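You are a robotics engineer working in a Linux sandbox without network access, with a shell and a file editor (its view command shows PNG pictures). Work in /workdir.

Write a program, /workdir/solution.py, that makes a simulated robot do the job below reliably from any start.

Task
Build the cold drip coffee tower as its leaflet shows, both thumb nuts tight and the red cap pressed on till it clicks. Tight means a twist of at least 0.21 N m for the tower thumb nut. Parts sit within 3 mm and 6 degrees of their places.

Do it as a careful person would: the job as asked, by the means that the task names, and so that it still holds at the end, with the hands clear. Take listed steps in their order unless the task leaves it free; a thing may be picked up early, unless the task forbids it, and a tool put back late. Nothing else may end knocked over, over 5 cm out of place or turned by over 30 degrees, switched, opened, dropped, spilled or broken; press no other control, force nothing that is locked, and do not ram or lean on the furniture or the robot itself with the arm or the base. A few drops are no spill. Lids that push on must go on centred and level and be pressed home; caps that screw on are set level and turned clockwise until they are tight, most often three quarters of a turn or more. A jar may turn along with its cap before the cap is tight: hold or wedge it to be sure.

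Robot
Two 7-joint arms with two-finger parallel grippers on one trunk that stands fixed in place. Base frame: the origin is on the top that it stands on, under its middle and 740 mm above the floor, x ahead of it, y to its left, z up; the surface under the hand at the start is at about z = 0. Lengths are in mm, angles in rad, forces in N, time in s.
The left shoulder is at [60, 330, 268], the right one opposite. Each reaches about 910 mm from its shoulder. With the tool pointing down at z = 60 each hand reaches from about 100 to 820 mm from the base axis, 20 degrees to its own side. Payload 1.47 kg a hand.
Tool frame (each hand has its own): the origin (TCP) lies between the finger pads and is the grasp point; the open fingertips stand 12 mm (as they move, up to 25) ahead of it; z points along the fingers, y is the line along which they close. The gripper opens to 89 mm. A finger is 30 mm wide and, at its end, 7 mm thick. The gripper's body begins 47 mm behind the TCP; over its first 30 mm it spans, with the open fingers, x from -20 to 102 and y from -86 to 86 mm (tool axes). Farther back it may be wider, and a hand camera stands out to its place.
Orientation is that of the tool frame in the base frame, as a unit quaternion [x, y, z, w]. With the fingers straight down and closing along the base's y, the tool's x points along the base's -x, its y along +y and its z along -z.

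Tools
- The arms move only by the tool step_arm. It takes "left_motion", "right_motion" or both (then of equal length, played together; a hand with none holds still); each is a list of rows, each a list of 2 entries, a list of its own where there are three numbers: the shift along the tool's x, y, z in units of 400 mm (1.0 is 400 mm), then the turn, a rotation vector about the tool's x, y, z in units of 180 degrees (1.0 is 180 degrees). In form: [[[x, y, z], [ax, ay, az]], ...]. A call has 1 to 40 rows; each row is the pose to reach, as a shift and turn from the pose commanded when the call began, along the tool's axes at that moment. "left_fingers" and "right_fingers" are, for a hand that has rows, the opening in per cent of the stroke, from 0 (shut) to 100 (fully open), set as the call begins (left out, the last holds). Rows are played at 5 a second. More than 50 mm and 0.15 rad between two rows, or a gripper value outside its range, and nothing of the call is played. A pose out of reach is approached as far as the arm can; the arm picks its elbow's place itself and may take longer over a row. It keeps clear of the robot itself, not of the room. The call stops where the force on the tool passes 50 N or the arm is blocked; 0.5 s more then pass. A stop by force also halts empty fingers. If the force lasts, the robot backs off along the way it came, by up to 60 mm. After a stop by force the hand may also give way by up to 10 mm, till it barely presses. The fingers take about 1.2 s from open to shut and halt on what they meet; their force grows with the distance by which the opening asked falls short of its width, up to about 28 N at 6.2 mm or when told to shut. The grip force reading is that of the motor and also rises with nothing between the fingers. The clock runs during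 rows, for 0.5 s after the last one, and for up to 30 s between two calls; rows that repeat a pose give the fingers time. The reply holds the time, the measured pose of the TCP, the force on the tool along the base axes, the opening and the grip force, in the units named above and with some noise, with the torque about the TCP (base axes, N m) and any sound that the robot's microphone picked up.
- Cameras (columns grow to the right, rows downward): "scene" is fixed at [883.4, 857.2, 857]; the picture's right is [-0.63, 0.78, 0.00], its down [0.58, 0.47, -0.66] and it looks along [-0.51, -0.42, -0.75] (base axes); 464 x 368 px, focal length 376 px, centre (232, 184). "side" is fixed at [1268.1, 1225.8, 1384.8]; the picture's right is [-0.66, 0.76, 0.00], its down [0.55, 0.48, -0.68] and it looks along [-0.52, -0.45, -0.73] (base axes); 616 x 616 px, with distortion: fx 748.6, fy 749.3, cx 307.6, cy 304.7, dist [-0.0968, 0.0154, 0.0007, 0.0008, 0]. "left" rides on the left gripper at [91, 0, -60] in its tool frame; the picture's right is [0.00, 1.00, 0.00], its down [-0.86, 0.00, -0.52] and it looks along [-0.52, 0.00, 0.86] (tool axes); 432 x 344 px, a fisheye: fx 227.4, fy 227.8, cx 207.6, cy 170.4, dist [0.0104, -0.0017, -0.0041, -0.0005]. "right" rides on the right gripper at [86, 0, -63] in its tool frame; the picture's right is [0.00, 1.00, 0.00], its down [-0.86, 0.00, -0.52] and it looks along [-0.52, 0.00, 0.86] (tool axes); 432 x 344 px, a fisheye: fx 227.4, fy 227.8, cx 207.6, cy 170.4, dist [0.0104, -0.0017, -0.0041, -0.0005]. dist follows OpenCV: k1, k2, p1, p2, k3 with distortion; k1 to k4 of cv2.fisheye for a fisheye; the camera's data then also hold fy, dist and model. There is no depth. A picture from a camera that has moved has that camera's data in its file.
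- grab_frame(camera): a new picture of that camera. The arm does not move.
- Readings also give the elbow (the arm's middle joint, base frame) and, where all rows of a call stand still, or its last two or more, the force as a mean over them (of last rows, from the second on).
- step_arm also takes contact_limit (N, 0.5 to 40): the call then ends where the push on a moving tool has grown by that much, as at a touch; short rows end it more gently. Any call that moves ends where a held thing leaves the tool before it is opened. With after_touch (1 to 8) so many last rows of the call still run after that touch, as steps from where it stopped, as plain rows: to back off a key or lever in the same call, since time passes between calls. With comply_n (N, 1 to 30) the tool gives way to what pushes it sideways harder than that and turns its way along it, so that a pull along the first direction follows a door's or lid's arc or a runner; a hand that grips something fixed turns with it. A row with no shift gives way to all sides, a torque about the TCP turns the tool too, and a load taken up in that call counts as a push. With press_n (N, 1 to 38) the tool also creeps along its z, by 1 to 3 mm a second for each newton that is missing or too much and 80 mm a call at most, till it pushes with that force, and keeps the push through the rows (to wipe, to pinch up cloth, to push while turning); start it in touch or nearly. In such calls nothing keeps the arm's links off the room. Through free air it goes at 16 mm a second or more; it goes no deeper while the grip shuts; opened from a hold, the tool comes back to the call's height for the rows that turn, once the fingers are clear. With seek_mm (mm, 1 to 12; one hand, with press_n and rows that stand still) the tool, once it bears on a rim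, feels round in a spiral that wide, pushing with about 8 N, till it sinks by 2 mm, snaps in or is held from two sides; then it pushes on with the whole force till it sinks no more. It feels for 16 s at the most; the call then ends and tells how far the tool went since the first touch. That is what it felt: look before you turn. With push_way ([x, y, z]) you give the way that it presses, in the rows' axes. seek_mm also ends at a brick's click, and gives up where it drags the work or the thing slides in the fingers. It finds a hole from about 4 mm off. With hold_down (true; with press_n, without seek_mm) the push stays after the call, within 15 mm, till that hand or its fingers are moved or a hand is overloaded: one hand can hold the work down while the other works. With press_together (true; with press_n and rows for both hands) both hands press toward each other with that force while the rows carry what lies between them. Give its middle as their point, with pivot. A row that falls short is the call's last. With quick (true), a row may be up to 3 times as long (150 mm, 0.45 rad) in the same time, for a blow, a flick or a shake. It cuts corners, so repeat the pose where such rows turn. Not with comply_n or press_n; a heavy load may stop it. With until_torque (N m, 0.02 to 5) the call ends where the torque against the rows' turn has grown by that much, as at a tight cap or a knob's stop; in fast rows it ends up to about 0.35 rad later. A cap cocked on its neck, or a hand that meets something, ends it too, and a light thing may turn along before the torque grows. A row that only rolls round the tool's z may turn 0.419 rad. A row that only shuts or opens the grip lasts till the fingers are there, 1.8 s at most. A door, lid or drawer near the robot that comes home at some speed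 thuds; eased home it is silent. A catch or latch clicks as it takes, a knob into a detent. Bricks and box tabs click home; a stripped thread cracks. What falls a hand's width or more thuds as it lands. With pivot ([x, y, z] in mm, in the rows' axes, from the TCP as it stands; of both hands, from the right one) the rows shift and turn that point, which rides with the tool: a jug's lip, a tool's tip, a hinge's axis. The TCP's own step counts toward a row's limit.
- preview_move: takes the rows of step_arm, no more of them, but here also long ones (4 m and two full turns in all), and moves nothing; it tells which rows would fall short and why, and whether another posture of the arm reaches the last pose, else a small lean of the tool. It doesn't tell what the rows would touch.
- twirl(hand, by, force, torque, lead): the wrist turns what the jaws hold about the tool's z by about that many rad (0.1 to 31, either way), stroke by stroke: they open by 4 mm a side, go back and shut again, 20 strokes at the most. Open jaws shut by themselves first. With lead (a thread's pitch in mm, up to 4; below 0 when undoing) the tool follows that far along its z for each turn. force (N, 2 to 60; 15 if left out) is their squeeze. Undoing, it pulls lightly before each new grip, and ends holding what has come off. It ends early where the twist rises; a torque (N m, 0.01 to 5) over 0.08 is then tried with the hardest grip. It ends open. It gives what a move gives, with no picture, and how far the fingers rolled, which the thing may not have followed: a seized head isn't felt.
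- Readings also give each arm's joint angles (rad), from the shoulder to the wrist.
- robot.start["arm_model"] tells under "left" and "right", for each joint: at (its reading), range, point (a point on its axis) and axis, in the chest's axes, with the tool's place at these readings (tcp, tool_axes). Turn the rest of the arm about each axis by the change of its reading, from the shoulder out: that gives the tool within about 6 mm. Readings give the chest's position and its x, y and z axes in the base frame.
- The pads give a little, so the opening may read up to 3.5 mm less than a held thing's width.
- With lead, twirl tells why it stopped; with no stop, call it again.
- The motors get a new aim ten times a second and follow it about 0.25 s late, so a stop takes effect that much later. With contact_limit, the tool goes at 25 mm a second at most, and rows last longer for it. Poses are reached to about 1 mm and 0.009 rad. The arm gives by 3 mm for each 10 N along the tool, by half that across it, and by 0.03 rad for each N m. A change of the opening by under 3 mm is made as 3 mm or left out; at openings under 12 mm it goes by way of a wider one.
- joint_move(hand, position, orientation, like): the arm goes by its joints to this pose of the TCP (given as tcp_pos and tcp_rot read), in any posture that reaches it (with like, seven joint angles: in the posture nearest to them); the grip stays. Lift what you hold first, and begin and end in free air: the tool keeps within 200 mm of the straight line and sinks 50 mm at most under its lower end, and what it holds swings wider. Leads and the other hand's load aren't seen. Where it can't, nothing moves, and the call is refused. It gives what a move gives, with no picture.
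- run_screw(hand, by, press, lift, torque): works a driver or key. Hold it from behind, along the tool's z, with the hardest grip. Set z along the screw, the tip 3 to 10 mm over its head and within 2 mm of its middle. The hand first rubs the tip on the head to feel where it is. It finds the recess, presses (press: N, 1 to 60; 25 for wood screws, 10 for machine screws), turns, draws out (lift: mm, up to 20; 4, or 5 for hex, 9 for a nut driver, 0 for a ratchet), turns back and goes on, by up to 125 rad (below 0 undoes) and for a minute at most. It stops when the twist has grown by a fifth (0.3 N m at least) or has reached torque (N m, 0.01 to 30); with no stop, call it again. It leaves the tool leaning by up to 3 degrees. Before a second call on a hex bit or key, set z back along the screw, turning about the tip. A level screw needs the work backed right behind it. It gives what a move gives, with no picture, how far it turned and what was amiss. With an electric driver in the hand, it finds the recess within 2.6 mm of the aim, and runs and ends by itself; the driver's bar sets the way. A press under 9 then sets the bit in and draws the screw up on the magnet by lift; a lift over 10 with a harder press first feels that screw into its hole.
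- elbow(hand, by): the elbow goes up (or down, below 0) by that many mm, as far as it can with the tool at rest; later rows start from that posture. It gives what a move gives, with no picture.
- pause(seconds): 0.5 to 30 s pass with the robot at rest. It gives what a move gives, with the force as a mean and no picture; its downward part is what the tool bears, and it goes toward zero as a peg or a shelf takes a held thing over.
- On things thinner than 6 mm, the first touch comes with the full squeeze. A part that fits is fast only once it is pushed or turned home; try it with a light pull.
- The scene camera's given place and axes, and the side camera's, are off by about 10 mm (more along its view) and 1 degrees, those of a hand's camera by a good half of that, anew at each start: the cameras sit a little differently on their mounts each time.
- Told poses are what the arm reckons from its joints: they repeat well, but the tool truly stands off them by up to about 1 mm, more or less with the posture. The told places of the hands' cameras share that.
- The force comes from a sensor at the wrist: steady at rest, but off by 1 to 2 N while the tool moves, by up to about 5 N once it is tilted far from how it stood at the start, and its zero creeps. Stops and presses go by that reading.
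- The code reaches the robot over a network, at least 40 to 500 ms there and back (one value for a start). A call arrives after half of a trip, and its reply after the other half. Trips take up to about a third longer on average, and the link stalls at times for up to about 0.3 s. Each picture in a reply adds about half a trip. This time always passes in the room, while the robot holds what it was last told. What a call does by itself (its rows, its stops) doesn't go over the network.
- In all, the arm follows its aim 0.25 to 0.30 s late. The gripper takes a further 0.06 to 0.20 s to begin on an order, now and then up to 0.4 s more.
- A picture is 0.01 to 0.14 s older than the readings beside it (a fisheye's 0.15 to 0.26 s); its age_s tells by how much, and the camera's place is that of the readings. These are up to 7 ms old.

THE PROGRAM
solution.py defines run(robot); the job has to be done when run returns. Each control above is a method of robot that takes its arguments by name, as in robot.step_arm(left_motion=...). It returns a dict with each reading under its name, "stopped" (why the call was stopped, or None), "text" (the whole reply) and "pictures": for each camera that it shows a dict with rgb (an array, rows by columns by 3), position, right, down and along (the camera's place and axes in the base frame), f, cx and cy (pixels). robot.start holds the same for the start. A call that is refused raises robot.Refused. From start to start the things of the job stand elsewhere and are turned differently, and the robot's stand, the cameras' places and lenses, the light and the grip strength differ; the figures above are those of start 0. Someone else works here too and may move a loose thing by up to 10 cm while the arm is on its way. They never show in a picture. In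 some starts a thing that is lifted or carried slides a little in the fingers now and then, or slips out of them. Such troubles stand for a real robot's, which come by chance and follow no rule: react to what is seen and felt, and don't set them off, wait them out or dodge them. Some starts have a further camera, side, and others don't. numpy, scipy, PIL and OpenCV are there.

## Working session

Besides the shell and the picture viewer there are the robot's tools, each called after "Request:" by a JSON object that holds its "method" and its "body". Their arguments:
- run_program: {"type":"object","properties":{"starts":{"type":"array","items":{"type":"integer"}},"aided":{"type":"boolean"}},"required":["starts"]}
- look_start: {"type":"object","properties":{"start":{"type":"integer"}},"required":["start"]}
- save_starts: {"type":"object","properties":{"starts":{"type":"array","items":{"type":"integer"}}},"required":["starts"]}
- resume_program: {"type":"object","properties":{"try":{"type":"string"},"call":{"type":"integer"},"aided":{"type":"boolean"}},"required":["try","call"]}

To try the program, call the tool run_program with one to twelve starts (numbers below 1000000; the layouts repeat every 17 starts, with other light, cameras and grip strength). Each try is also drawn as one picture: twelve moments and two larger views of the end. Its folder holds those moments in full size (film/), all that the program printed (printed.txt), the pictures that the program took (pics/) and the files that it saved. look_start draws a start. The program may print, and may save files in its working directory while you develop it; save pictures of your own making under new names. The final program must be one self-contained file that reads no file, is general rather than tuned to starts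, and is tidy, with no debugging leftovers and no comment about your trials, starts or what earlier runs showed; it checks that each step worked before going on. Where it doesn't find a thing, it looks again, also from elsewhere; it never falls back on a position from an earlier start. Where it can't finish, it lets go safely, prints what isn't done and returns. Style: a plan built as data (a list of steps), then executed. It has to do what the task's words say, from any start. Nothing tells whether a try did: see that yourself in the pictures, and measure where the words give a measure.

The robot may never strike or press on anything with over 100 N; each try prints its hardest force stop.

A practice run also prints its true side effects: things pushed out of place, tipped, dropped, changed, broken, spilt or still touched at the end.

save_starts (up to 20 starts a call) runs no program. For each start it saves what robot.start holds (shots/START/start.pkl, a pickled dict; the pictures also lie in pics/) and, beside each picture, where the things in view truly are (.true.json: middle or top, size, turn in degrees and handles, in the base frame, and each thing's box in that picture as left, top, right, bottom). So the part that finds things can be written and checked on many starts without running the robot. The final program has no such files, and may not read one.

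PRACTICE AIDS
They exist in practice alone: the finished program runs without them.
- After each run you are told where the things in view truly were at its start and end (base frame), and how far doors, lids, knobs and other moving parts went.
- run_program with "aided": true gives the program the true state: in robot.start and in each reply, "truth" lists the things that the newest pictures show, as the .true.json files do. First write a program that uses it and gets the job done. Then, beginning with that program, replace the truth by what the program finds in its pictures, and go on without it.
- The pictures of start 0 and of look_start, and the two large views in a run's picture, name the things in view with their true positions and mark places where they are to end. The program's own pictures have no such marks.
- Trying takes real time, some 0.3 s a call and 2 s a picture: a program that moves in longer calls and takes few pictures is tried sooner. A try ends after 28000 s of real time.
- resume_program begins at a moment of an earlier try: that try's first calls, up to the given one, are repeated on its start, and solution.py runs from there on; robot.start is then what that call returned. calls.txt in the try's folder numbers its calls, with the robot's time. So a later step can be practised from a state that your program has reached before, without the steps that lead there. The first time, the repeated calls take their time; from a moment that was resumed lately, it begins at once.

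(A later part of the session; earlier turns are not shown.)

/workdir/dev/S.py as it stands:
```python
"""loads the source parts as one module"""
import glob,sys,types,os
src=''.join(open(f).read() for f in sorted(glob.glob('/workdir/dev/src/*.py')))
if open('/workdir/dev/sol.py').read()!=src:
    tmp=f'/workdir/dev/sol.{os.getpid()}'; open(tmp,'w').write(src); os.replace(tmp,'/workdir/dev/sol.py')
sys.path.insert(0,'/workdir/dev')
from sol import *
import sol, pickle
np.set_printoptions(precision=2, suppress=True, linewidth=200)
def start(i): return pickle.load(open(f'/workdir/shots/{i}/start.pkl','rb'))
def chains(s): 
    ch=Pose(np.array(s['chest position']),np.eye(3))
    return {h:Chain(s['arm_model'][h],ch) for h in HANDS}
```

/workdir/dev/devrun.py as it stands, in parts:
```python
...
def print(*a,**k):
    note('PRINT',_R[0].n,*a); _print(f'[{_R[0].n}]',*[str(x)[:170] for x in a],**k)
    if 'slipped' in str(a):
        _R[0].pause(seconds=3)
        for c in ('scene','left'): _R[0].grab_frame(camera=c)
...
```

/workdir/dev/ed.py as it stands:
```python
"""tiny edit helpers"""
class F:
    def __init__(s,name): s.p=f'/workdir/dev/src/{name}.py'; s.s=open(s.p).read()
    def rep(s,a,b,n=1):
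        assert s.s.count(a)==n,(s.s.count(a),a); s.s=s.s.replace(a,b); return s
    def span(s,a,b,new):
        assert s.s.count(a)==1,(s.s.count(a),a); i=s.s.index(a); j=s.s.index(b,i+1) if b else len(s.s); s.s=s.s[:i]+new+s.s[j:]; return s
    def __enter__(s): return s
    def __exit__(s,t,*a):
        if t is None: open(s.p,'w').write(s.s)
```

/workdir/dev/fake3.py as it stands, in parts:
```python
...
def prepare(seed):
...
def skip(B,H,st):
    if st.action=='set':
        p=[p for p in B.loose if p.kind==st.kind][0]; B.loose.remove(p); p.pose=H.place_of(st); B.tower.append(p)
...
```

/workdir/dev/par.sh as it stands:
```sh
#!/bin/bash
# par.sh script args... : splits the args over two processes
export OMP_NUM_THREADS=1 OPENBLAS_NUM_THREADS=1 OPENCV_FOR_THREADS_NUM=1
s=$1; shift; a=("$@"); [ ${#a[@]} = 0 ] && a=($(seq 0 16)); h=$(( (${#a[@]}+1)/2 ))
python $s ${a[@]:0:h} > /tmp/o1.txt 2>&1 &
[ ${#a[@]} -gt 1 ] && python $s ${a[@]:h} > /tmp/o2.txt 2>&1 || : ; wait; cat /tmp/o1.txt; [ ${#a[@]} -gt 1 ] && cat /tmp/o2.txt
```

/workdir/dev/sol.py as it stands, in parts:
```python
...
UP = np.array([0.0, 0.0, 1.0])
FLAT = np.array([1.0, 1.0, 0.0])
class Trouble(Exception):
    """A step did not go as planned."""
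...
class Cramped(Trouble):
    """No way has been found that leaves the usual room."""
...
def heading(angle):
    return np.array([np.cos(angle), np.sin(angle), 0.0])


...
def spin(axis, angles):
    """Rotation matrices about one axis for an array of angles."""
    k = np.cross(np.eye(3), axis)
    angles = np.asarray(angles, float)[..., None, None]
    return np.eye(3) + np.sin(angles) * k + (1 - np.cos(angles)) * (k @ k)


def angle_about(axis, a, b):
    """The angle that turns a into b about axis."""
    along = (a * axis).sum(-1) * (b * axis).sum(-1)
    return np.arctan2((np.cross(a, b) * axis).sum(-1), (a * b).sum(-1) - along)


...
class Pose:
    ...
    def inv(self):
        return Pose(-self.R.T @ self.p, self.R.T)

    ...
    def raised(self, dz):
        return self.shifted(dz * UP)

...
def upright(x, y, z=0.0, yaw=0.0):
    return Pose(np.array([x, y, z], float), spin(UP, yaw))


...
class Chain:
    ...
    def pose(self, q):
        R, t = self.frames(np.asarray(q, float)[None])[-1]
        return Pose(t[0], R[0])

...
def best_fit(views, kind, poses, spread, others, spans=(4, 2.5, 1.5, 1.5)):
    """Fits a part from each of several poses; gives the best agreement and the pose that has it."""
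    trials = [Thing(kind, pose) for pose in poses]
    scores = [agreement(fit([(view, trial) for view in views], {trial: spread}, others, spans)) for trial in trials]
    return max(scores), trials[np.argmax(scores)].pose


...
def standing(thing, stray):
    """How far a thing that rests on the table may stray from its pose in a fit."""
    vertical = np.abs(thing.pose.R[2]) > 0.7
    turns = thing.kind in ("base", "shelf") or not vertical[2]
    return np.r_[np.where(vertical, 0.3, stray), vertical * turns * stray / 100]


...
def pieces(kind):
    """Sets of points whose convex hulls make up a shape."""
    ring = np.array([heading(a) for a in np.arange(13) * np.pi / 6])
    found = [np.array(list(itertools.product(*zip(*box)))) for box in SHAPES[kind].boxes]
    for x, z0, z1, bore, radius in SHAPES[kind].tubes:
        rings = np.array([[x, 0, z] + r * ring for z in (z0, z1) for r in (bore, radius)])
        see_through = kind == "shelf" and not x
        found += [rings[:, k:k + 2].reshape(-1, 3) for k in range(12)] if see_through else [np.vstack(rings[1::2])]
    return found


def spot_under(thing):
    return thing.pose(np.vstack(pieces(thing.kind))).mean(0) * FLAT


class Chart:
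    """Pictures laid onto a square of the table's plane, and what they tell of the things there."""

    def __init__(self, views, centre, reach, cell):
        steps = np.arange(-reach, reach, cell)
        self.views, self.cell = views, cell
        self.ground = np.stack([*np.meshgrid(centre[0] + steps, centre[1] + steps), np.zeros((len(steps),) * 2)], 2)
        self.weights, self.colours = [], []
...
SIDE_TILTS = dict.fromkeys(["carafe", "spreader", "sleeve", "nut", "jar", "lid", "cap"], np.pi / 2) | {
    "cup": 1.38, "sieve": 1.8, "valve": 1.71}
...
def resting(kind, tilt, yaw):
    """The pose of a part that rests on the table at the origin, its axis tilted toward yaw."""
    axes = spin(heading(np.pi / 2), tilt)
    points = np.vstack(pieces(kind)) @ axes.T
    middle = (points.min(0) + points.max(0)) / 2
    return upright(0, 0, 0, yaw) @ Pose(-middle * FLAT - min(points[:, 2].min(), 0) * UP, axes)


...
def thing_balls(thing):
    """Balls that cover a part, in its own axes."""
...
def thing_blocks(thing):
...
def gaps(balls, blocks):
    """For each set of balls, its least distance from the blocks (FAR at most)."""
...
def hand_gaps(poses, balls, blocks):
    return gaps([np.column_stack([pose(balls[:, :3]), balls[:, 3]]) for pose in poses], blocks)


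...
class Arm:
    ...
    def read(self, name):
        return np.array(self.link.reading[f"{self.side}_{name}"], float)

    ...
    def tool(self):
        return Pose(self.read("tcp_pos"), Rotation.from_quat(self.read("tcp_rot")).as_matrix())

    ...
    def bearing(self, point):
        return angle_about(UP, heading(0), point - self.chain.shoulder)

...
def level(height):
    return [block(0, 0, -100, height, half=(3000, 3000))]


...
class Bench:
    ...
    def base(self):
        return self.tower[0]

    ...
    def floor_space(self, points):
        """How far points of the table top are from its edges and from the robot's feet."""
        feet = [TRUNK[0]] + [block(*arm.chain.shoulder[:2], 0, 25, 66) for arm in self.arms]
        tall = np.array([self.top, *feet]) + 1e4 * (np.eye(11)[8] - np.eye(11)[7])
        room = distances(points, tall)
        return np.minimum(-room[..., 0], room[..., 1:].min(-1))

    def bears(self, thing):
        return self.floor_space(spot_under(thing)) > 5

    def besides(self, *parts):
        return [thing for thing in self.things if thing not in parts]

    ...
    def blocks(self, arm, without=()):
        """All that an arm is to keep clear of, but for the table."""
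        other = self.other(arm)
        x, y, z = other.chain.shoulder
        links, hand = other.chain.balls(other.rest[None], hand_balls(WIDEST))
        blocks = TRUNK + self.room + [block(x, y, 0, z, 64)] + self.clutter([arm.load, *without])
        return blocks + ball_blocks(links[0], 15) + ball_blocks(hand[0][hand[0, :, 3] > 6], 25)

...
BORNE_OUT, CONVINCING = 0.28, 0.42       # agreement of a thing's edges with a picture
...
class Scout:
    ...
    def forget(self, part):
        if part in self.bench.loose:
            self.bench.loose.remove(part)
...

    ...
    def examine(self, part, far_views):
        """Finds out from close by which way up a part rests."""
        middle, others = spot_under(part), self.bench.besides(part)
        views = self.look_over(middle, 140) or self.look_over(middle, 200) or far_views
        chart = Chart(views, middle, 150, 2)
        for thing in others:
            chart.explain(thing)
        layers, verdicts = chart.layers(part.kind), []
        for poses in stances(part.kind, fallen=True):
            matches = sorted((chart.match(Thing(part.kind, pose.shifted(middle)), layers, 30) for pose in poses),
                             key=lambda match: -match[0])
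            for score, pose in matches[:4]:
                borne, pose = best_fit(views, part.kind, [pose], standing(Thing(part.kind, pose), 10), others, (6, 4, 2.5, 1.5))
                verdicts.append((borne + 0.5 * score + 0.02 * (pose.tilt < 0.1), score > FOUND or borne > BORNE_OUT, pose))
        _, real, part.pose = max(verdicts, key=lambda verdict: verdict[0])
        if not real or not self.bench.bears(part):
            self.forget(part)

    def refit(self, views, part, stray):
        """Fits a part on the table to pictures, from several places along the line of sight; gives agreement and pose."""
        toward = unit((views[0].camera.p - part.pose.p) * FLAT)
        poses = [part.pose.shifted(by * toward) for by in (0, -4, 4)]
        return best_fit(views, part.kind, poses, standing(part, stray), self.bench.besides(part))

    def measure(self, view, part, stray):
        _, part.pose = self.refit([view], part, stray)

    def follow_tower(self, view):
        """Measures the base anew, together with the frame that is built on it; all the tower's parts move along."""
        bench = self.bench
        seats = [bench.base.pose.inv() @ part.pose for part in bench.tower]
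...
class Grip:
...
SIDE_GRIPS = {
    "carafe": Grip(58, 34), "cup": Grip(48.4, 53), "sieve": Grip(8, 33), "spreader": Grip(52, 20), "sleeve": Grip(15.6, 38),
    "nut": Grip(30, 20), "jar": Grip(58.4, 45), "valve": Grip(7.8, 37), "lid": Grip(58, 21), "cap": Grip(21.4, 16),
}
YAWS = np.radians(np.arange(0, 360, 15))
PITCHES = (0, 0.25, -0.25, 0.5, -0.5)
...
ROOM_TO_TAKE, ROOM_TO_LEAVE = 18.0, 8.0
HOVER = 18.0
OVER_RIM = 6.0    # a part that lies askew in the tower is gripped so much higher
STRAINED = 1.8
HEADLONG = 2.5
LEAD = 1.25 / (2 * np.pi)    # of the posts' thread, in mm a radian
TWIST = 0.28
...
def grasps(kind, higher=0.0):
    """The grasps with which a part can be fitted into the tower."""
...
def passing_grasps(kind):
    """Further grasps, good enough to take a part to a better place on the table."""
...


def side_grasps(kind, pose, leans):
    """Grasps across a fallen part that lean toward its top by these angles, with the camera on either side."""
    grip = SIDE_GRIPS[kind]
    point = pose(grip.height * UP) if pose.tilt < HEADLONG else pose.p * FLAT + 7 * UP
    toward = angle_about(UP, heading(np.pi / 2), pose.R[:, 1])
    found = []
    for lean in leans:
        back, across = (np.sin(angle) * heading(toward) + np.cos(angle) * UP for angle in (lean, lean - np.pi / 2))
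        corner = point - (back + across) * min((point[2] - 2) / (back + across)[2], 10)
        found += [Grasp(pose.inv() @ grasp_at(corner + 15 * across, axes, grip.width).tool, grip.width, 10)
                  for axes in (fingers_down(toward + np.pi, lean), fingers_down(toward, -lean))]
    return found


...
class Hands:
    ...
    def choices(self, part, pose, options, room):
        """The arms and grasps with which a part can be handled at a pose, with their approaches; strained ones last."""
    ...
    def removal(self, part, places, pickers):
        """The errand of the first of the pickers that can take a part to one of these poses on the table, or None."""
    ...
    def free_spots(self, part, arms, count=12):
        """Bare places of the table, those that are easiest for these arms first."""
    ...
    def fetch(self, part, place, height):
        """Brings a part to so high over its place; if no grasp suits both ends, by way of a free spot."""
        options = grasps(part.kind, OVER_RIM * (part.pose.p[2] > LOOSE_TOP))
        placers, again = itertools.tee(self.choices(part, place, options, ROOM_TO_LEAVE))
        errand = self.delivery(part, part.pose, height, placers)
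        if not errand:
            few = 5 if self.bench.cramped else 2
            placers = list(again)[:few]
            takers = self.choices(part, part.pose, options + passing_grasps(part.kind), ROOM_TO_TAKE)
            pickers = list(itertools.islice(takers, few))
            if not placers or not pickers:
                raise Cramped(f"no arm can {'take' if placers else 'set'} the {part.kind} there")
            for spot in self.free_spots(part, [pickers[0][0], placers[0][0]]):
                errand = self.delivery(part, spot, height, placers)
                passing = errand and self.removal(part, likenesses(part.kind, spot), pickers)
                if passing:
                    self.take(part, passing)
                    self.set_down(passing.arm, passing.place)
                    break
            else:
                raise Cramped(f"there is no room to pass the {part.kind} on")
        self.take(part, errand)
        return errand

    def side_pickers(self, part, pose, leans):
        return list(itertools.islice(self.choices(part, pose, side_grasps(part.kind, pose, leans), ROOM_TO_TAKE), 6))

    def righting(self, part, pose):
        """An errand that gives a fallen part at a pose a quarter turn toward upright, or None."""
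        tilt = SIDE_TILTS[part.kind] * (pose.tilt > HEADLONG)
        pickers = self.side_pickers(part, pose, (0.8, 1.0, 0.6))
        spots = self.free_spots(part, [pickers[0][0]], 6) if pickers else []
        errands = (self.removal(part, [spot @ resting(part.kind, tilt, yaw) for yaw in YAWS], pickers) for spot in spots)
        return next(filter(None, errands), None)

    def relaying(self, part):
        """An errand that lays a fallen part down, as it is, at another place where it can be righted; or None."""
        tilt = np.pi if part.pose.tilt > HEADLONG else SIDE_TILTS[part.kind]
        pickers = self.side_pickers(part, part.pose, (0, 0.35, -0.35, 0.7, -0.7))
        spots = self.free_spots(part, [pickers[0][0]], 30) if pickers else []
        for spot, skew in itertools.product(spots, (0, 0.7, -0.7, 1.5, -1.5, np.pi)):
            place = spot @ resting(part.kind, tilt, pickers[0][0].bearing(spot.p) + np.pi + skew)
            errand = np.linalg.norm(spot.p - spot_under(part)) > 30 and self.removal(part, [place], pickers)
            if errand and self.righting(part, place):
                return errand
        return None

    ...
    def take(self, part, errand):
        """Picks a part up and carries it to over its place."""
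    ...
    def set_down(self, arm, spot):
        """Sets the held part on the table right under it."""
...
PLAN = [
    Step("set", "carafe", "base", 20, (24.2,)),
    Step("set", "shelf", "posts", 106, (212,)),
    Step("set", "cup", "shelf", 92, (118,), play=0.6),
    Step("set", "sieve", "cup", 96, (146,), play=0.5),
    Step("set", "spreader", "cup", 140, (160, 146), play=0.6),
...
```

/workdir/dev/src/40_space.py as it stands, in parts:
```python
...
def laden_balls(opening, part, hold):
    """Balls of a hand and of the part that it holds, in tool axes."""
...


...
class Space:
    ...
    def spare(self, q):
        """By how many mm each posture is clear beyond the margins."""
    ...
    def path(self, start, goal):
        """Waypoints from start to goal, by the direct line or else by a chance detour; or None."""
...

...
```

View /workdir/v/s384.png

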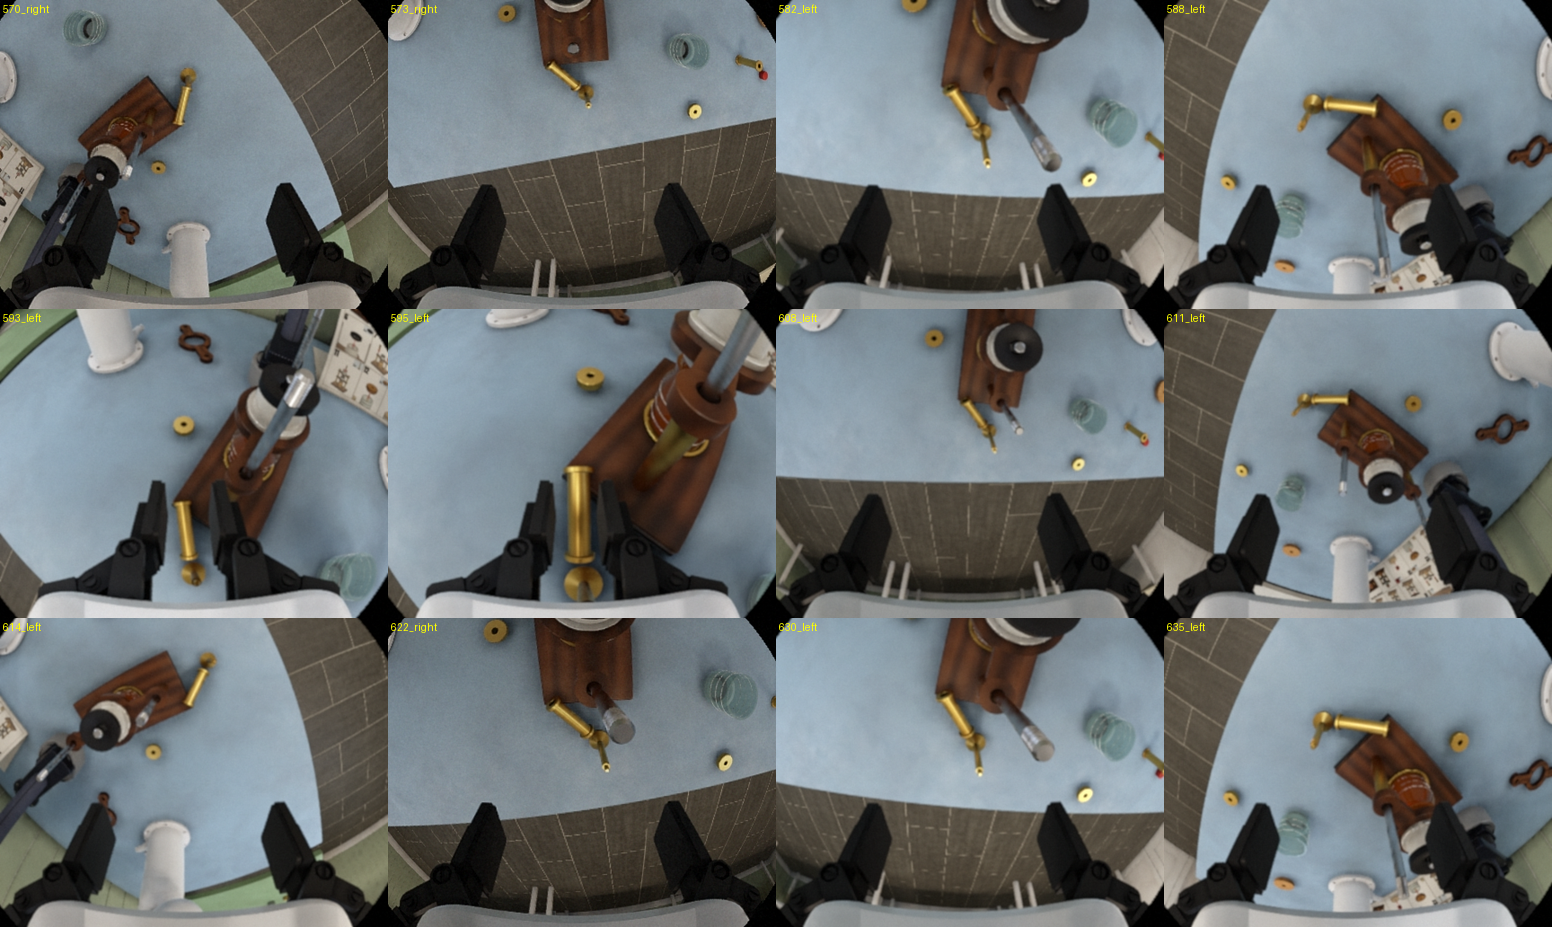

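```bash
cd /workdir/dev; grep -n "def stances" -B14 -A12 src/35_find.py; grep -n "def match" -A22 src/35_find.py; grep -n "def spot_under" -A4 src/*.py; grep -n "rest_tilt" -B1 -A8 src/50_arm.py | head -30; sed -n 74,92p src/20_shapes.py
```

```text
171-
172-SIDE_TILTS = dict.fromkeys(["carafe", "spreader", "sleeve", "nut", "jar", "lid", "cap"], np.pi / 2) | {
173-    "cup": 1.38, "sieve": 1.8, "valve": 1.71}
174-FLAT_PARTS = ("spreader", "nut", "lid", "cap")
175-
176-
177-def resting(kind, tilt, yaw):
178-    """The pose of a part that rests on the table at the origin, its axis tilted toward yaw."""
179-    axes = spin(heading(np.pi / 2), tilt)
180-    points = np.vstack(pieces(kind)) @ axes.T
181-    middle = (points.min(0) + points.max(0)) / 2
182-    return upright(0, 0, 0, yaw) @ Pose(-middle * FLAT - min(points[:, 2].min(), 0) * UP, axes)
183-
184-
185:def stances(kind, fallen=False):
186-    """Sets of poses at the origin in which a thing may be found: upright and, after a fall, on its side or head."""
187-    if kind not in SIDE_TILTS:
188-        return [[upright(0, 0, 0, yaw) for yaw in np.arange(15) * np.pi / 15]]
189-    if not fallen:
190-        return [[ORIGIN]]
191-    sideways = [resting(kind, SIDE_TILTS[kind], yaw) for yaw in np.arange(36) * np.pi / 18]
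192-    return [[ORIGIN], sideways] + [[resting(kind, np.pi, 0)]] * (kind in FLAT_PARTS)
193-
194-
131:    def match(self, thing, layers, span):
132-        """Slides a thing's outline over the pictures; gives its best score (1 at most) and its pose there."""
133-        slide, rim = round(span / self.cell), max(3, round(10 / self.cell))
134-        sums = np.zeros((4, 2 * slide + 1, 2 * slide + 1), np.float32)
135-        for view, layer in zip(self.views, layers):
136-            if window(layer, self.index(thing.pose.p) - slide, sums.shape[1:])[..., 2].any():
137-                mask, low = self.shadow(view, thing, rim + 1)
138-                ring = cv2.dilate(mask, np.ones((2 * rim + 1,) * 2)) - cv2.dilate(mask, np.ones((3, 3)))
139-                gain, own, weight = cv2.split(window(layer, low - slide, np.add(mask.shape, 2 * slide)))
140-                sums += [cv2.matchTemplate(*pair, cv2.TM_CCORR)
141-                         for pair in ((gain, mask), (weight, mask), (own, ring), (weight, ring))]
142-        gain, area, spill, around = sums
143-        score = gain / np.maximum(area + 15, 0.6 * area.max()) - spill / (around + 1)
144-        best = np.unravel_index(score.argmax(), score.shape)
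145-        return score[best], thing.pose.shifted(self.cell * np.array([best[1] - slide, best[0] - slide, 0]))
146-
147-    def search(self, kind, stances, allowed, count):
148-        """The likeliest places of a kind among the allowed cells: (score, thing). stances: its poses at the origin."""
149-        layers = self.layers(kind)
150-        size = np.ptp(stances[0](np.vstack(pieces(kind))), axis=0)[:2].mean()
151-        _, own, weight = cv2.split(sum(layers))
152-        own = own / (weight + 0.002 * self.cell ** 2) * allowed * cv2.dilate(np.float32(~self.bare), np.ones((3, 3)))
153-        near, far = (cv2.GaussianBlur(own, (0, 0), share * size / self.cell) for share in (0.25, 0.7))
src/35_find.py:76:def spot_under(thing):
src/35_find.py-77-    return thing.pose(np.vstack(pieces(thing.kind))).mean(0) * FLAT
src/35_find.py-78-
src/35_find.py-79-
src/35_find.py-80-class Chart:
32-        self.aim, self.rest, self.before = self.tool, self.q, self.q
33:        self.load, self.hold, self.width, self.rest_tilt = None, None, 0.0, 0.0
34-        self.views, self.still = [], True
35-        self.shunned = []
36-
37-    def read(self, name):
38-        return np.array(self.link.reading[f"{self.side}_{name}"], float)
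39-
40-    @property
41-    def q(self):
--
58-        self.load, self.hold, self.width = part, self.tool.inv() @ part.pose, self.opening
59:        self.rest_tilt = part.pose.tilt * (part.pose.tilt > 0.5)
60-
61-    def reach(self, point):
62-        return np.linalg.norm((point - self.chain.shoulder)[..., :2], axis=-1)
63-
64-    def bearing(self, point):
65-        return angle_about(UP, heading(0), point - self.chain.shoulder)
66-
67-    def shuns(self, postures):
    "base": slab(-100, 100, 55.1, 0.3, 17.8) + lathe((18.2, 24.2, 34, 34, 30.3)) + post(-POST) + post(POST),
    "posts": TIP.moved(-POST) + TIP.moved(POST),
    "shelf": lathe((0.6, 11.5, 36.9, 36.9, 25.4)) + shelf_arm(-1) + shelf_arm(1),
    "carafe": lathe((0.4, 44.1, 28.9, 28.9, 0), (44.1, 57.1, 28.9, 23.2, 0), (57.1, 63.2, 23.2, 23.2, 0),
                    (63.2, 65.9, 25, 25, 22.1)) + banded(29, 13.2, 25.4, 37.6),
    "cup": lathe((0.5, 6, 24.2, 24.2, 0), (6, 26.4, 24.2, 24.2, 20.9), (26.4, 29.5, 29.3, 29.3, 20.9),
                 (29.5, 53.9, 24.2, 24.2, 20.9)),
    "sieve": lathe((0, 4.2, 19.6, 19.6, 0), (4.2, 50, 4, 4, 0), (50, 63.6, 5.7, 5.7, 0)),
    "spreader": lathe((0, 5.7, 19, 19, 8.4), (5.7, 8.8, 25.9, 25.9, 8.4), (8.8, 15, 25.9, 25.9, 25.7)),
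    "sleeve": lathe((0.6, 2.5, 10.9, 10.9, 4.7), (2.5, 63.3, 7.8, 7.8, 4.7), (63.3, 65.9, 10.9, 10.9, 4.7)),
    "nut": lathe((0, 5.8, 8, 8, 4.2), (5.8, 14.9, 15, 15, 4.2)),
    "jar": lathe((0.2, 3, 23.9, 23.9, 0), (3, 7, 23.9, 23.9, 14.9), (7, 18, 23.9, 23.9, 20), (18, 68, 29.3, 29.3, 26.2))
    + banded(29.4, 32.4, 44.4, 56.4),
    "valve": lathe((0.4, 6.2, 13.9, 13.9, 0), (6.2, 18, 13.9, 3.8, 0), (18, 80, 3.8, 3.8, 0), (80, 87.8, 2.1, 2.1, 0)),
    "lid": lathe((0, 6.6, 24.5, 24.5, 5), (6.6, 15.6, 28.9, 28.9, 5)),
    "cap": lathe((0.2, 14.9, 10.55, 10.55, 0)),
    "column": lathe((0, 25, 66, 66, 0), (25, 330, 56, 56, 0)),
    "leaflet": Shape(boxes=[((-210, 0.48 * z - 96, z), (210, 96 - 0.2 * z, z + 26.5)) for z in np.arange(10) * 26.5]),
}
```

```bash
cd /workdir/dev; cat > fake5.py <<'EOF'
"""a part lies close beside the tower or a loose part: does the step get done?"""
from fake3 import *
def drop(seed):
    R=np.random.default_rng(seed); F,b,B,H,notes=prepare(seed%17)
    ks=[k for k,s in enumerate(PLAN) if s.action=='set' and s.kind in('sieve','sleeve','valve','cup','jar','carafe','nut')]
    k=ks[R.integers(len(ks))]; st=PLAN[k]
    for s in PLAN[:k]: skip(B,H,s)
    part=[p for p in B.loose if p.kind==st.kind][0]; others=[p for p in B.loose if p is not part]
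    near=B.base if seed%2 else others[R.integers(len(others))]
    for _ in range(5000):
        part.pose=upright(*(near.pose.p[:2]+R.uniform(-150,150,2)))@resting(st.kind,SIDE_TILTS[st.kind],R.uniform(-3.2,3.2))
        P=part.pose(np.vstack(pieces(st.kind))); P=np.column_stack([P,np.zeros(len(P))])
        bl=thing_balls(part); Q=np.column_stack([part.pose(bl[:,:3]),bl[:,3]])
        g=gaps([Q],[x for u in B.besides(part) for x in thing_blocks(u)])[0]; gn=gaps([Q],thing_blocks(near))[0]
        if g>-2 and gn<12 and B.floor_space(P[:,:3]*FLAT).min()>5: break
    return F,b,B,H,part,near,gn,k
if __name__=='__main__':
  for a in sys.argv[1:]:
    F,b,B,H,part,near,gn,k=drop(int(a)); t0=time.time(); r='NONE'
    for B.cramped in (False,True):
        if H.righting(part,part.pose): r='right'
        elif H.relaying(part): r='relay'
        else: continue
        r+='*'*B.cramped; break
    if r=='NONE' and near is not B.base:
        B.loose.remove(near); r+='->'+('ok' if H.righting(part,part.pose) or H.relaying(part) else 'none')
    print(a,part.kind,'by',near.kind,f'{gn:.0f}',r,f'{time.time()-t0:.0f}s',flush=True)
EOF
time timeout 560 ./par.sh fake5.py $(seq 0 79) > /tmp/f5.txt; awk '{print ($4=="base"?"base":"loose"),$6}' /tmp/f5.txt | sort | uniq -c; grep NONE /tmp/f5.txt | tr '\n' ';'
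```

```text
     10 base NONE
     17 base relay
     12 base right
      1 base right*
      2 loose NONE->none
      9 loose NONE->ok
      9 loose relay
      1 loose relay*
     18 loose right
      1 loose right*
1 sleeve by base -1 NONE 0s;4 nut by cap 11 NONE->ok 1s;5 nut by base 8 NONE 0s;6 sleeve by lid 4 NONE->ok 1s;12 nut by valve 7 NONE->ok 1s;17 nut by base 2 NONE 0s;19 nut by base 7 NONE 0s;22 nut by valve 8 NONE->ok 1s;23 carafe by base 3 NONE 1s;24 sleeve by jar 0 NONE->ok 2s;36 sleeve by shelf -2 NONE->none 0s;40 nut by nut 4 NONE->ok 1s;41 nut by base 10 NONE 0s;43 sleeve by base 4 NONE 0s;45 valve by base -2 NONE 0s;60 cup by sleeve 2 NONE->none 1s;61 sleeve by base 3 NONE 0s;64 sleeve by cap 9 NONE->ok 1s;66 valve by cap 3 NONE->ok 1s;75 nut by base 11 NONE 0s;76 nut by cap 3 NONE->ok 1s;
real	1m1.949s
user	1m49.609s
sys	0m1.303s
```

```bash
cd /workdir/dev; cat probe_fall.py | cut -c1-220; grep -n "def thing_balls" -A12 src/*.py | cut -d- -f3- | cut -c1-150; grep -n "def hand_gaps" -A4 src/*.py | cut -d- -f3- | cut -c1-150; grep -n "^def fit" -A32 src/30_see.py | cut -c1-150
```

```text
KINDS=globals().get('KINDS',['valve','sieve','cap','cup','sleeve','-nut','-lid','-spreader','jar','-cap'])
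def tru(kind):
    for n,k,r in _R[0].log[::-1]:
        if n=='grab_frame':
            T=[(t['centre'],t['yaw'],t['tilt']) for t in r.get('truth',[]) if t['name'].endswith(_KEY[kind])]
            if T: return T
def mid(p): 
    P=p.pose(np.vstack(pieces(p.kind))); return (P.min(0)+P.max(0))/2
_ex=Scout.examine
def ex(self,part,views):
    a=(mid(part),np.degrees(part.pose.tilt)); _dump('examine',part=(part.kind,part.pose.p,part.pose.R)); _ex(self,part,views)
    note('  ',_R[0].n,'examine',part.kind,'far',*a,'near',mid(part),round(np.degrees(part.pose.tilt)),'dir',round(np.degrees(np.arctan2(part.pose.R[1,2],part.pose.R[0,2]))),part in self.bench.loose,'true',tru(part.kind))
Scout.examine=ex
def run(robot):
    _R[0]=Rec(robot); b=Builder(_R[0]); _B[0]=b; H=b.hands; B=b.bench; dice=np.random.default_rng(1)
    b.scout.survey()
    for kind in KINDS:
        inv=kind[0]=='-'; kind=kind.strip('-'); note('==',_R[0].n,B.link.reading['time_s'],kind,inv)
        try:
            b.empty_hands(); part=b.find(kind)
            pickers=list(itertools.islice(H.choices(part,part.pose,passing_grasps(kind),ROOM_TO_TAKE),4))
            for spot in H.free_spots(part,[pickers[0][0]]):
                e=H.removal(part,[spot@resting(kind,np.pi/2 if kind in FLAT_PARTS else 1.3,yaw).raised(3) for yaw in YAWS],pickers)
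                if e: break
            H.take(part,e); arm=e.arm
            if inv:
                c=part.pose(7*UP); ax=unit(np.cross(UP,part.pose.R[:,2])); T=Pose(c,turn(0.42*ax))@Pose(-c); arm.glide((T@arm.aim).raised(-5))
            else: arm.glide(arm.aim.raised(-12),step=4,contact_limit=4)
            arm.load=None; arm.fingers(min(arm.opening+14,WIDEST)); arm.move(arm.aim.raised(60),rest=8); b.scout.forget(part)
        except Exception as x:
            note('  LAY FAILED',repr(x)); continue
        note('  laid',_R[0].n)
        for _ in range(3):
            try:
                b.empty_hands(); p=b.find(kind); note('  STOOD',_R[0].n,mid(p),tru(kind)); break
            except Trouble as x: note('  TROUBLE',_R[0].n,x)
    b.withdraw()
src/40_space.py:21:def thing_balls(thing):
    """Balls that cover a part, in its own axes."""
    balls = []
    for x, z0, z1, _, radius in thing.shape.tubes:
        layers = int(np.ceil((z1 - z0) / 12))
        half = (z1 - z0) / layers / 2
        for z in z0 + half * (2 * np.arange(layers) + 1):
            if radius < 16:
                balls.append((x, 0, z, np.hypot(radius, half)))
            else:
                balls += [(*([x, 0, z] + (radius - 7) * heading(a)), 10) for a in np.arange(10) * np.pi / 5]
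    return np.array(balls + [(*np.mean(box, 0), 14) for box in thing.shape.boxes])

src/40_space.py:71:def hand_gaps(poses, balls, blocks):
    return gaps([np.column_stack([pose(balls[:, :3]), balls[:, 3]]) for pose in poses], blocks)


class Space:
166:def fit(pairs, spreads, others=(), spans=(4, 2.5, 1.5, 1.5), homes=None):
167-    """Moves things (and camera mounts) until their edges lie on those of the pictures; pairs are (view, thing)."""
168-    homes = {key: key.pose for key in spreads} | (homes or {})
169-    for span in spans:
170-        edges = [e.search(span) for e in (edges_of(view, thing, others) for view, thing in pairs) if len(e.points) > 5]
171-        for cut in (1.5 * span, span, 0.8 * span):
172-            adjust(edges, spreads, homes, cut)
173-    return edges
174-
175-
176-def agreement(edges):
177-    """The share of a fitted thing's edges that the pictures bear out."""
178-    borne = [e.weights * np.exp(-(e.misses() / 0.8) ** 2) for e in edges]
179-    return sum(b.sum() for b in borne) / (sum(e.worth.sum() for e in edges) + 5)
180-
181-
182-def best_fit(views, kind, poses, spread, others, spans=(4, 2.5, 1.5, 1.5)):
183-    """Fits a part from each of several poses; gives the best agreement and the pose that has it."""
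184-    trials = [Thing(kind, pose) for pose in poses]
185-    scores = [agreement(fit([(view, trial) for view in views], {trial: spread}, others, spans)) for trial in trials]
186-    return max(scores), trials[np.argmax(scores)].pose
187-
188-
189-def finger_edges(views, blur=0.01):
190-    """The edges of the open fingers, on a picture made of the lightest background that the views have."""
191-    rgb = cv2.GaussianBlur(np.max([view.rgb for view in views if view.opening > WIDEST - 1], 0), (0, 0), blur)
192-    view = View(views[0].lens | {"rgb": rgb}, views[0].mount)
193-    points, along, numbers, _ = edge_points(FINGER_EDGES, view.camera.p, 0.5)
194-    run = view.project(points + 0.5 * along) - view.project(points)
195-    fingers = Thing("fingers", ORIGIN, FINGER_EDGES)
196-    return Edges(view, fingers, points, unit(run[:, ::-1] * [1, -1]), numbers, np.full(len(points), OUTLINE))
197-
198-
```

```bash
cd /workdir/dev; cat > /tmp/e2.py <<'EOF'
from ed import F
with F('60_scout') as f:
    f.rep('''        if not real or not self.bench.bears(part):
            self.forget(part)
''','''        if not real or not self.bench.bears(part):
            self.forget(part)
        elif 0.5 < part.pose.tilt < HEADLONG and min(gap_between(part, thing) for thing in others) < 10:
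            self.prop(part, views)

    def prop(self, part, views):
        """Lifts one end of a fallen part if the pictures show it to lean on its neighbour."""
        others, length = self.bench.besides(part), length_of(part.kind)
        leaning = [(part.pose @ Pose(0 * UP, spin(heading(np.pi / 2), pitch))).raised(length * max(np.sin(pitch), 0))
                   for pitch in (-0.6, -0.3, 0.3, 0.6)]
        flat, _ = best_fit(views, part.kind, [part.pose], standing(part, 10), others)
        score, pose = best_fit(views, part.kind, leaning, np.array([6, 6, 6, 0.06, 0.15, 0]), others, (9, 6, 4, 2.5, 1.5))
        if score > max(flat + 0.05, BORNE_OUT):
            part.pose = pose
''')
with F('35_find') as f:
    f.rep('''FLAT_PARTS = ("spreader", "nut", "lid", "cap")
''','''FLAT_PARTS = ("spreader", "nut", "lid", "cap")
HEADLONG = 2.5    # the tilt from which a part counts as standing on its head


def length_of(kind):
    return np.ptp(np.vstack(pieces(kind))[:, 2])
''')
with F('40_space') as f:
    f.rep('''for pose in poses], blocks)


class Space:''','''for pose in poses], blocks)


def gap_between(part, thing):
    return hand_gaps([part.pose], thing_balls(part), thing_blocks(thing))[0]


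class Space:''')
with F('70_build') as f:
    f.rep('''HEADLONG = 2.5
''','')
    f.rep('''def side_grasps(kind, pose, leans):
    """Grasps across a fallen part that lean toward its top by these angles, with the camera on either side."""
    grip = SIDE_GRIPS[kind]
    point = pose(grip.height * UP) if pose.tilt < HEADLONG else pose.p * FLAT + 7 * UP
    toward = angle_about(UP, heading(np.pi / 2), pose.R[:, 1])
    found = []
''','''def side_grasps(pose, grip, leans, yaw=0.0):
    """Grasps on a fallen part that lean by these angles toward its top (or yaw from there), with the camera on either side."""
    point = pose(grip.height * UP) if pose.tilt < HEADLONG else pose.p * FLAT + 7 * UP
    toward = angle_about(UP, heading(np.pi / 2), pose.R[:, 1]) + yaw
    found = []
''')
    f.rep('''    return found


def likenesses''','''    return found


def shifting_grasps(kind, pose):
    """Grasps with which a fallen part can be moved as it lies: across it, also nearer to its ends, and end to end."""
    leans, grip, length = (0, 0.35, -0.35, 0.7, -0.7), SIDE_GRIPS[kind], length_of(kind)
    found = [grasp for height in (grip.height, *SPARE_HEIGHTS.get(kind, ()))
             for grasp in side_grasps(pose, replace(grip, height=height), leans)]
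    if abs(pose.R[2, 2]) < 0.1:
        found += side_grasps(pose, Grip(length, length / 2), leans, np.pi / 2)
    return found


def likenesses''')
    f.rep('''YAWS = np''','''SPARE_HEIGHTS = {"sleeve": (19, 47), "valve": (55,)}    # further places for a side grip
YAWS = np''')
    f.rep('''    def side_pickers(self, part, pose, leans):
        return list(itertools.islice(self.choices(part, pose, side_grasps(part.kind, pose, leans), ROOM_TO_TAKE), 6))
''','''    def pickers(self, part, pose, options, count=6):
        return list(itertools.islice(self.choices(part, pose, options, ROOM_TO_TAKE), count))

    def make_room(self, part):
        """Takes a neighbour of a part that no hand can get at to a free spot."""
        neighbours = [other for other in self.bench.loose if other is not part and other.pose.tilt < 0.5]
        for other in sorted(neighbours, key=functools.partial(gap_between, part)):
            if gap_between(part, other) > ELBOW_ROOM:
                break
            pickers = self.pickers(other, other.pose, grasps(other.kind) + passing_grasps(other.kind), 4)
            for spot in self.free_spots(other, [pickers[0][0]], 30) if pickers else []:
                far = np.linalg.norm(spot.p - spot_under(part)) > 3.5 * ELBOW_ROOM
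                errand = far and self.removal(other, likenesses(other.kind, spot), pickers)
                if errand:
                    return self.shift(other, errand)
        raise Cramped(f"no hand can get at the {part.kind}")
''')
    f.rep("self.side_pickers(part, pose, (0.8, 1.0, 0.6))","self.pickers(part, pose, side_grasps(pose, SIDE_GRIPS[part.kind], (0.8, 1.0, 0.6)))")
    f.rep("self.side_pickers(part, part.pose, (0, 0.35, -0.35, 0.7, -0.7))","self.pickers(part, part.pose, shifting_grasps(part.kind, part.pose))")
    f.rep('''        if not errand:
            raise Cramped(f"no arm can stand the {part.kind} up")
        self.take(part, errand)
        self.set_down(errand.arm, errand.place)
        self.scout.forget(part)
''','''        if not errand:
            return self.make_room(part)
        self.shift(part, errand)
        self.scout.forget(part)

    def shift(self, part, errand):
        self.take(part, errand)
        self.set_down(errand.arm, errand.place)
''')
    f.rep('''            takers = self.choices(part, part.pose, options + passing_grasps(part.kind), ROOM_TO_TAKE)
            pickers = list(itertools.islice(takers, few))
            if not placers or not pickers:
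                raise Cramped(f"no arm can {'take' if placers else 'set'} the {part.kind} there")
''','''            if not placers:
                raise Cramped(f"no arm can set the {part.kind} in its place")
            pickers = self.pickers(part, part.pose, options + passing_grasps(part.kind), few)
            if not pickers:
                self.make_room(part)
                raise Trouble(f"the {part.kind} was hemmed in")
''')
    f.rep('''                    self.take(part, passing)
                    self.set_down(passing.arm, passing.place)
''','''                    self.shift(part, passing)
''')
    f.rep('''HOVER = 18.0
''','''ELBOW_ROOM = 60.0    # a neighbour that is nearer may be in the hand's way
HOVER = 18.0
''')
EOF
PYTHONPATH=. python /tmp/e2.py
python - <<'EOF'
s=open('fake5.py').read()
s=s.replace("""    if r=='NONE' and near is not B.base:
        B.loose.remove(near); r+='->'+('ok' if H.righting(part,part.pose) or H.relaying(part) else 'none')
""","""    if r.startswith('relay'):
        e=H.relaying(part); r+='E'*int(abs(e.grasp.tool.R[2,1])>.5)
    if r=='NONE':
        def shift(p,e): p.pose=e.place
        H.shift=shift; n=0
        try:
            while not(H.righting(part,part.pose) or H.relaying(part)): H.make_room(part); n+=1
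            r=f'room{n}'
        except Cramped: r=f'NONE{n}'
""")
open('fake5.py','w').write(s)
EOF
time timeout 560 ./par.sh fake5.py $(seq 0 79) > /tmp/f5.txt; awk '{print ($4=="base"?"base":"loose"),$6}' /tmp/f5.txt | sort | uniq -c; grep "NONE\|rror" /tmp/f5.txt | tr '\n' ';'; awk '$2>505 && $2<575 {print $1,$2,$4}' ../runs/069_start384/calls.txt | tr '\n' ';'
```

```text
329 506.7 step_arm;330 508.1 step_arm;331 509.7 step_arm;332 509.8 grab_frame;333 511.4 step_arm;334 512.4 joint_move;335 514.4 joint_move;336 516.5 joint_move;337 518.5 joint_move;338 519.7 joint_move;339 522.0 joint_move;340 524.1 joint_move;341 525.5 joint_move;342 528.1 step_arm;343 528.2 grab_frame;344 530.4 step_arm;345 530.4 grab_frame;346 532.8 step_arm;347 535.0 step_arm;348 535.0 grab_frame;349 536.4 step_arm;350 539.3 step_arm;351 540.8 joint_move;352 542.2 joint_move;353 544.5 joint_move;354 546.0 joint_move;355 548.4 joint_move;356 550.1 joint_move;357 553.1 step_arm;358 553.1 grab_frame;359 556.3 joint_move;360 557.3 pause;361 557.4 grab_frame;362 560.6 joint_move;363 561.6 pause;364 561.7 grab_frame;365 564.1 joint_move;366 566.4 joint_move;367 568.1 joint_move;368 569.5 joint_move;369 570.8 joint_move;370 572.0 joint_move;
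real	9m20.009s
user	0m0.006s
sys	0m0.000s
```

Request:
{"method": "save_starts", "body": {"starts": [384]}}

```text
shots/384: start.pkl, pics/000_scene.true.json, pics/000_right.true.json, pics/000_left.true.json, pics/000_side.true.json
```

```bash
ps aux | grep "fake5" | grep -v grep | cut -c1-120; tail -3 /tmp/o1.txt; wc -l /tmp/o1.txt /tmp/o2.txt; tail -3 /tmp/o2.txt; cd /workdir; md5sum solution.py; grep -c make_room dev/src/70_build.py
```

```text
0 jar by lid -1 right 1s
  1 /tmp/o1.txt
  3 /tmp/o2.txt
  4 total
40 nut by nut 4 relayE 2s
41 nut by base 10 relayE 2s
42 carafe by nut 5 relay 2s
4377a6b3294d2de6959a5fdfebd99322  solution.py
3
```

```bash
cd /workdir/dev; cat > /tmp/d1.py <<'EOF'
import sys; sys.path.insert(0,'/workdir/dev')
from fake5 import *
for seed in (1,43):
    F,b,B,H,part,near,gn,k=drop(seed); print(seed,k,(B.base.pose.inv()@part.pose).p,(B.base.pose.inv()@part.pose).R[:,2])
    t=time.time(); print(' righting',H.righting(part,part.pose) is not None,time.time()-t)
    t=time.time(); P=H.pickers(part,part.pose,shifting_grasps(part.kind,part.pose)); print(' pickers',[(a.side,g.width,g.tool.R[:,2].round(1).tolist(),len(w),round(w[0].cost,1)) for a,g,w in P],time.time()-t)
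    spot=H.free_spots(part,[P[0][0]],30)[0]
    for skew in (0,.7,-.7):
        place=spot@resting(part.kind,np.pi/2,P[0][0].bearing(spot.p)+np.pi+skew)
        t=time.time(); E=[H.removal(part,[place],[p]) is not None for p in P]; print('  ',skew,E,time.time()-t)
    arm,g,w=P[0]; hand=laden_balls(g.width,part,g.tool.inv()); sp=Space(arm.chain,hand,B.blocks(arm,[part])+level(0),close=True)
    print('  spare',sp.spare(w[0].bottom), [ (z,round(float(hand_gaps([w[0].goal.raised(z)],hand,B.blocks(arm,[part]))[0]),1)) for z in (0,10,20,40,60,80,100,140)])
EOF
OMP_NUM_THREADS=1 timeout 200 python /tmp/d1.py; sed -n '/^class Space/,/def path/p' src/40_space.py | head -60
```

```text
1 6 [-41.72  65.12  10.9 ] [1.   0.09 0.  ]
 righting False 0.06275081634521484
 pickers [] 0.35646843910217285
class Space:
    """The joint angles at which one arm is clear of the blocks and of itself; close: the hand may touch the blocks."""

    def __init__(self, chain, hand, blocks, close=False):
        bare, load = np.split(hand, [len(hand_balls(0))])
        self.bulk = np.vstack([bare[bare[:, 3] > 6], load - [0, 0, 0, OWN_MARGIN - 12]])
        self.chain, self.hand, self.close = chain, self.bulk if close else np.vstack([self.bulk, hand]), close
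        x, y, z = chain.shoulder
        self.blocks, self.leeway = np.array(blocks), LEEWAY
        self.column = np.array([block(x, y, 0, 25, 66), block(x, y, 25, z, 52)])

    def spare(self, q):
        """By how many mm each posture is clear beyond the margins."""
        links, hand = self.chain.balls(np.atleast_2d(q), self.hand)
        inner, outer = links[:, :10], np.concatenate([links[:, -4:], hand[:, :len(self.bulk)]], 1)
        apart = np.linalg.norm(inner[:, :, None, :3] - outer[:, None, :, :3], axis=-1)
        own = np.minimum((apart - inner[:, :, None, 3] - outer[:, None, :, 3]).min((1, 2)), gaps(outer, self.column))
        spare = np.minimum(gaps(links[:, 2:], self.blocks) - LINK_MARGIN, own - OWN_MARGIN)
        return spare if self.close else np.minimum(spare, gaps(hand[:, len(self.bulk):], self.blocks) - TRAVEL_MARGIN)

    def admits(self, q):
        return (self.spare(q) > -self.leeway) & (self.chain.slack(q) > 0)

    def track(self, q, poses):
        """The postures along a run of tool poses, as far as the arm can follow it and stays clear."""
        postures = self.chain.follow(q, poses)
        return postures[np.cumprod(self.admits(postures)) > 0] if len(postures) else postures

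    def swivel(self, a, b, pose):
        """Small steps from one posture to another with the tool at rest, or None."""
        count = int(np.abs(b - a) @ JOINT_COST / 0.35) + 1
        way = [a]
        for left in range(count, 0, -1):
            way += list(self.track(way[-1] + (b - way[-1]) / left, [pose]))
        steps = np.abs(np.diff(way, axis=0)) @ JOINT_COST
        return way if len(way) > count and steps.max() < 0.6 and np.abs(way)[:, 1].min() > PLUMB else None

    def passes(self, a, b, floor=0.0):
        count = int(np.abs(b - a) @ [600, 600, 400, 500, 300, 300, 110] / 22) + 4
        q = np.linspace(a, b, count)
        return all(self.spare(q[k::4]).min() >= floor for k in (2, 0, 1, 3))

    def freed(self, q, along):
        """A clear posture near this one, reached by sliding across the direction of travel; or None."""
        for _ in range(20):
            q = np.clip(q, self.chain.low + 0.03, self.chain.high - 0.03)
            spare, *nudged = self.spare(q + 0.02 * np.eye(8, 7, -1))
            if spare > 3:
                return q
            slope = (np.array(nudged) - spare) / 0.02
            push = slope / JOINT_COST ** 2
            push -= along * (push @ along)
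            push *= (9 - spare) / max(push @ slope, 1e-6)
            q = q + push * 0.25 / max(np.abs(push) @ JOINT_COST, 0.25)
        return None

    def bent(self, a, b, floor, depth, via=None):
        """Waypoints of the line from a to b, bent out of what is in its way at the worst place or at via; or None."""
        if via is None:
            if self.passes(a, b, floor):Traceback (most recent call last):
  File "/tmp/d1.py", line 7, in <module>
    spot=H.free_spots(part,[P[0][0]],30)[0]
                            ~^^^
IndexError: list index out of range
```

```bash
cd /workdir/dev; sed -i 's/F,b,B,H,part,near,gn,k=drop(seed);/F,b,B,H,part,near,gn,k=drop(seed); B.cramped=True;/' /tmp/d1.py; OMP_NUM_THREADS=1 timeout 200 python /tmp/d1.py 2>&1 | cut -c1-330
```

```text
1 6 [-41.72  65.12  10.9 ] [1.   0.09 0.  ]
 righting False 0.06197166442871094
 pickers [] 0.3408346176147461
Traceback (most recent call last):
  File "/tmp/d1.py", line 7, in <module>
    spot=H.free_spots(part,[P[0][0]],30)[0]
                            ~^^^
IndexError: list index out of range
```

```bash
cd /workdir/dev; cat > /tmp/d2.py <<'EOF'
import sys,faulthandler; sys.path.insert(0,'/workdir/dev'); faulthandler.dump_traceback_later(15,exit=True)
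from fake5 import *
F,b,B,H,part,near,gn,k=drop(1); B.cramped=True
def shift(p,e): print('shift',p.kind,p.pose.p,e.place.p,flush=True); p.pose=e.place
H.shift=shift
print([(o.kind,round(gap_between(part,o))) for o in B.loose if o is not part],flush=True)
for _ in range(4): t=time.time(); H.make_room(part); print(time.time()-t,flush=True)
EOF
OMP_NUM_THREADS=1 timeout 100 python /tmp/d2.py 2>&1 | cut -c1-200 | head -20; grep -n "^def gaps" -A10 src/40_space.py
```

```text
[('shelf', 60), ('jar', 60), ('valve', 47), ('lid', 60), ('nut', 60), ('nut', 60), ('cap', 60)]
shift valve [465.12 403.89   0.  ] [350.  50.   0.]
1.443854570388794
shift shelf [237.29 561.11   0.  ] [250. 700.   0.]
0.23580574989318848
shift shelf [250. 700.   0.] [250. 700.   0.]
0.21120142936706543
shift shelf [250. 700.   0.] [250. 700.   0.]
0.2008194923400879
62:def gaps(balls, blocks):
63-    """For each set of balls, its least distance from the blocks (FAR at most)."""
64-    balls, blocks = np.asarray(balls, np.float32), np.asarray(blocks, np.float32).reshape(-1, 11)
65-    middle = balls[..., :3].mean(-2, keepdims=True)
66-    extent = (np.linalg.norm(balls[..., :3] - middle, axis=-1) + balls[..., 3]).max(-1)
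67-    near = (distances(middle, blocks)[:, 0] < extent[:, None] + FAR).any(0)
68-    return (distances(balls, blocks[near]) - balls[..., 3:]).min((-2, -1), initial=FAR)
69-
70-
71-def hand_gaps(poses, balls, blocks):
72-    return gaps([np.column_stack([pose(balls[:, :3]), balls[:, 3]]) for pose in poses], blocks)
```

```bash
cd /workdir/dev; sed -i 's/^ELBOW_ROOM = 60.0 /ELBOW_ROOM = 50.0 /; s/> 3.5 \* ELBOW_ROOM/> 4 * ELBOW_ROOM/' src/70_build.py; python S.py; time timeout 300 ./par.sh fake5.py $(seq 0 79) > /tmp/f5.txt; pkill -f fake5.py; awk '{print ($4=="base"?"base":"loose"),$6}' /tmp/f5.txt | sort | uniq -c; grep "NONE\|rror" /tmp/f5.txt | tr '\n' ';'; sort -k7 -n /tmp/f5.txt | tail -2
```

```text
      5 base NONE0
      2 base NONE1
     16 base relay
      5 base relayE
     12 base right
      9 loose relay
      1 loose relay*
     10 loose relayE
     18 loose right
      1 loose room1
      1 loose room2
1 sleeve by base -1 NONE1 3s;17 nut by base 2 NONE0 1s;19 nut by base 7 NONE0 1s;43 sleeve by base 4 NONE0 1s;45 valve by base -2 NONE0 1s;61 sleeve by base 3 NONE1 3s;75 nut by base 11 NONE0 1s;73 jar by base 12 right 21s
22 nut by valve 8 relayE 24s
real	1m47.076s
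user	3m24.068s
sys	0m2.189s
```

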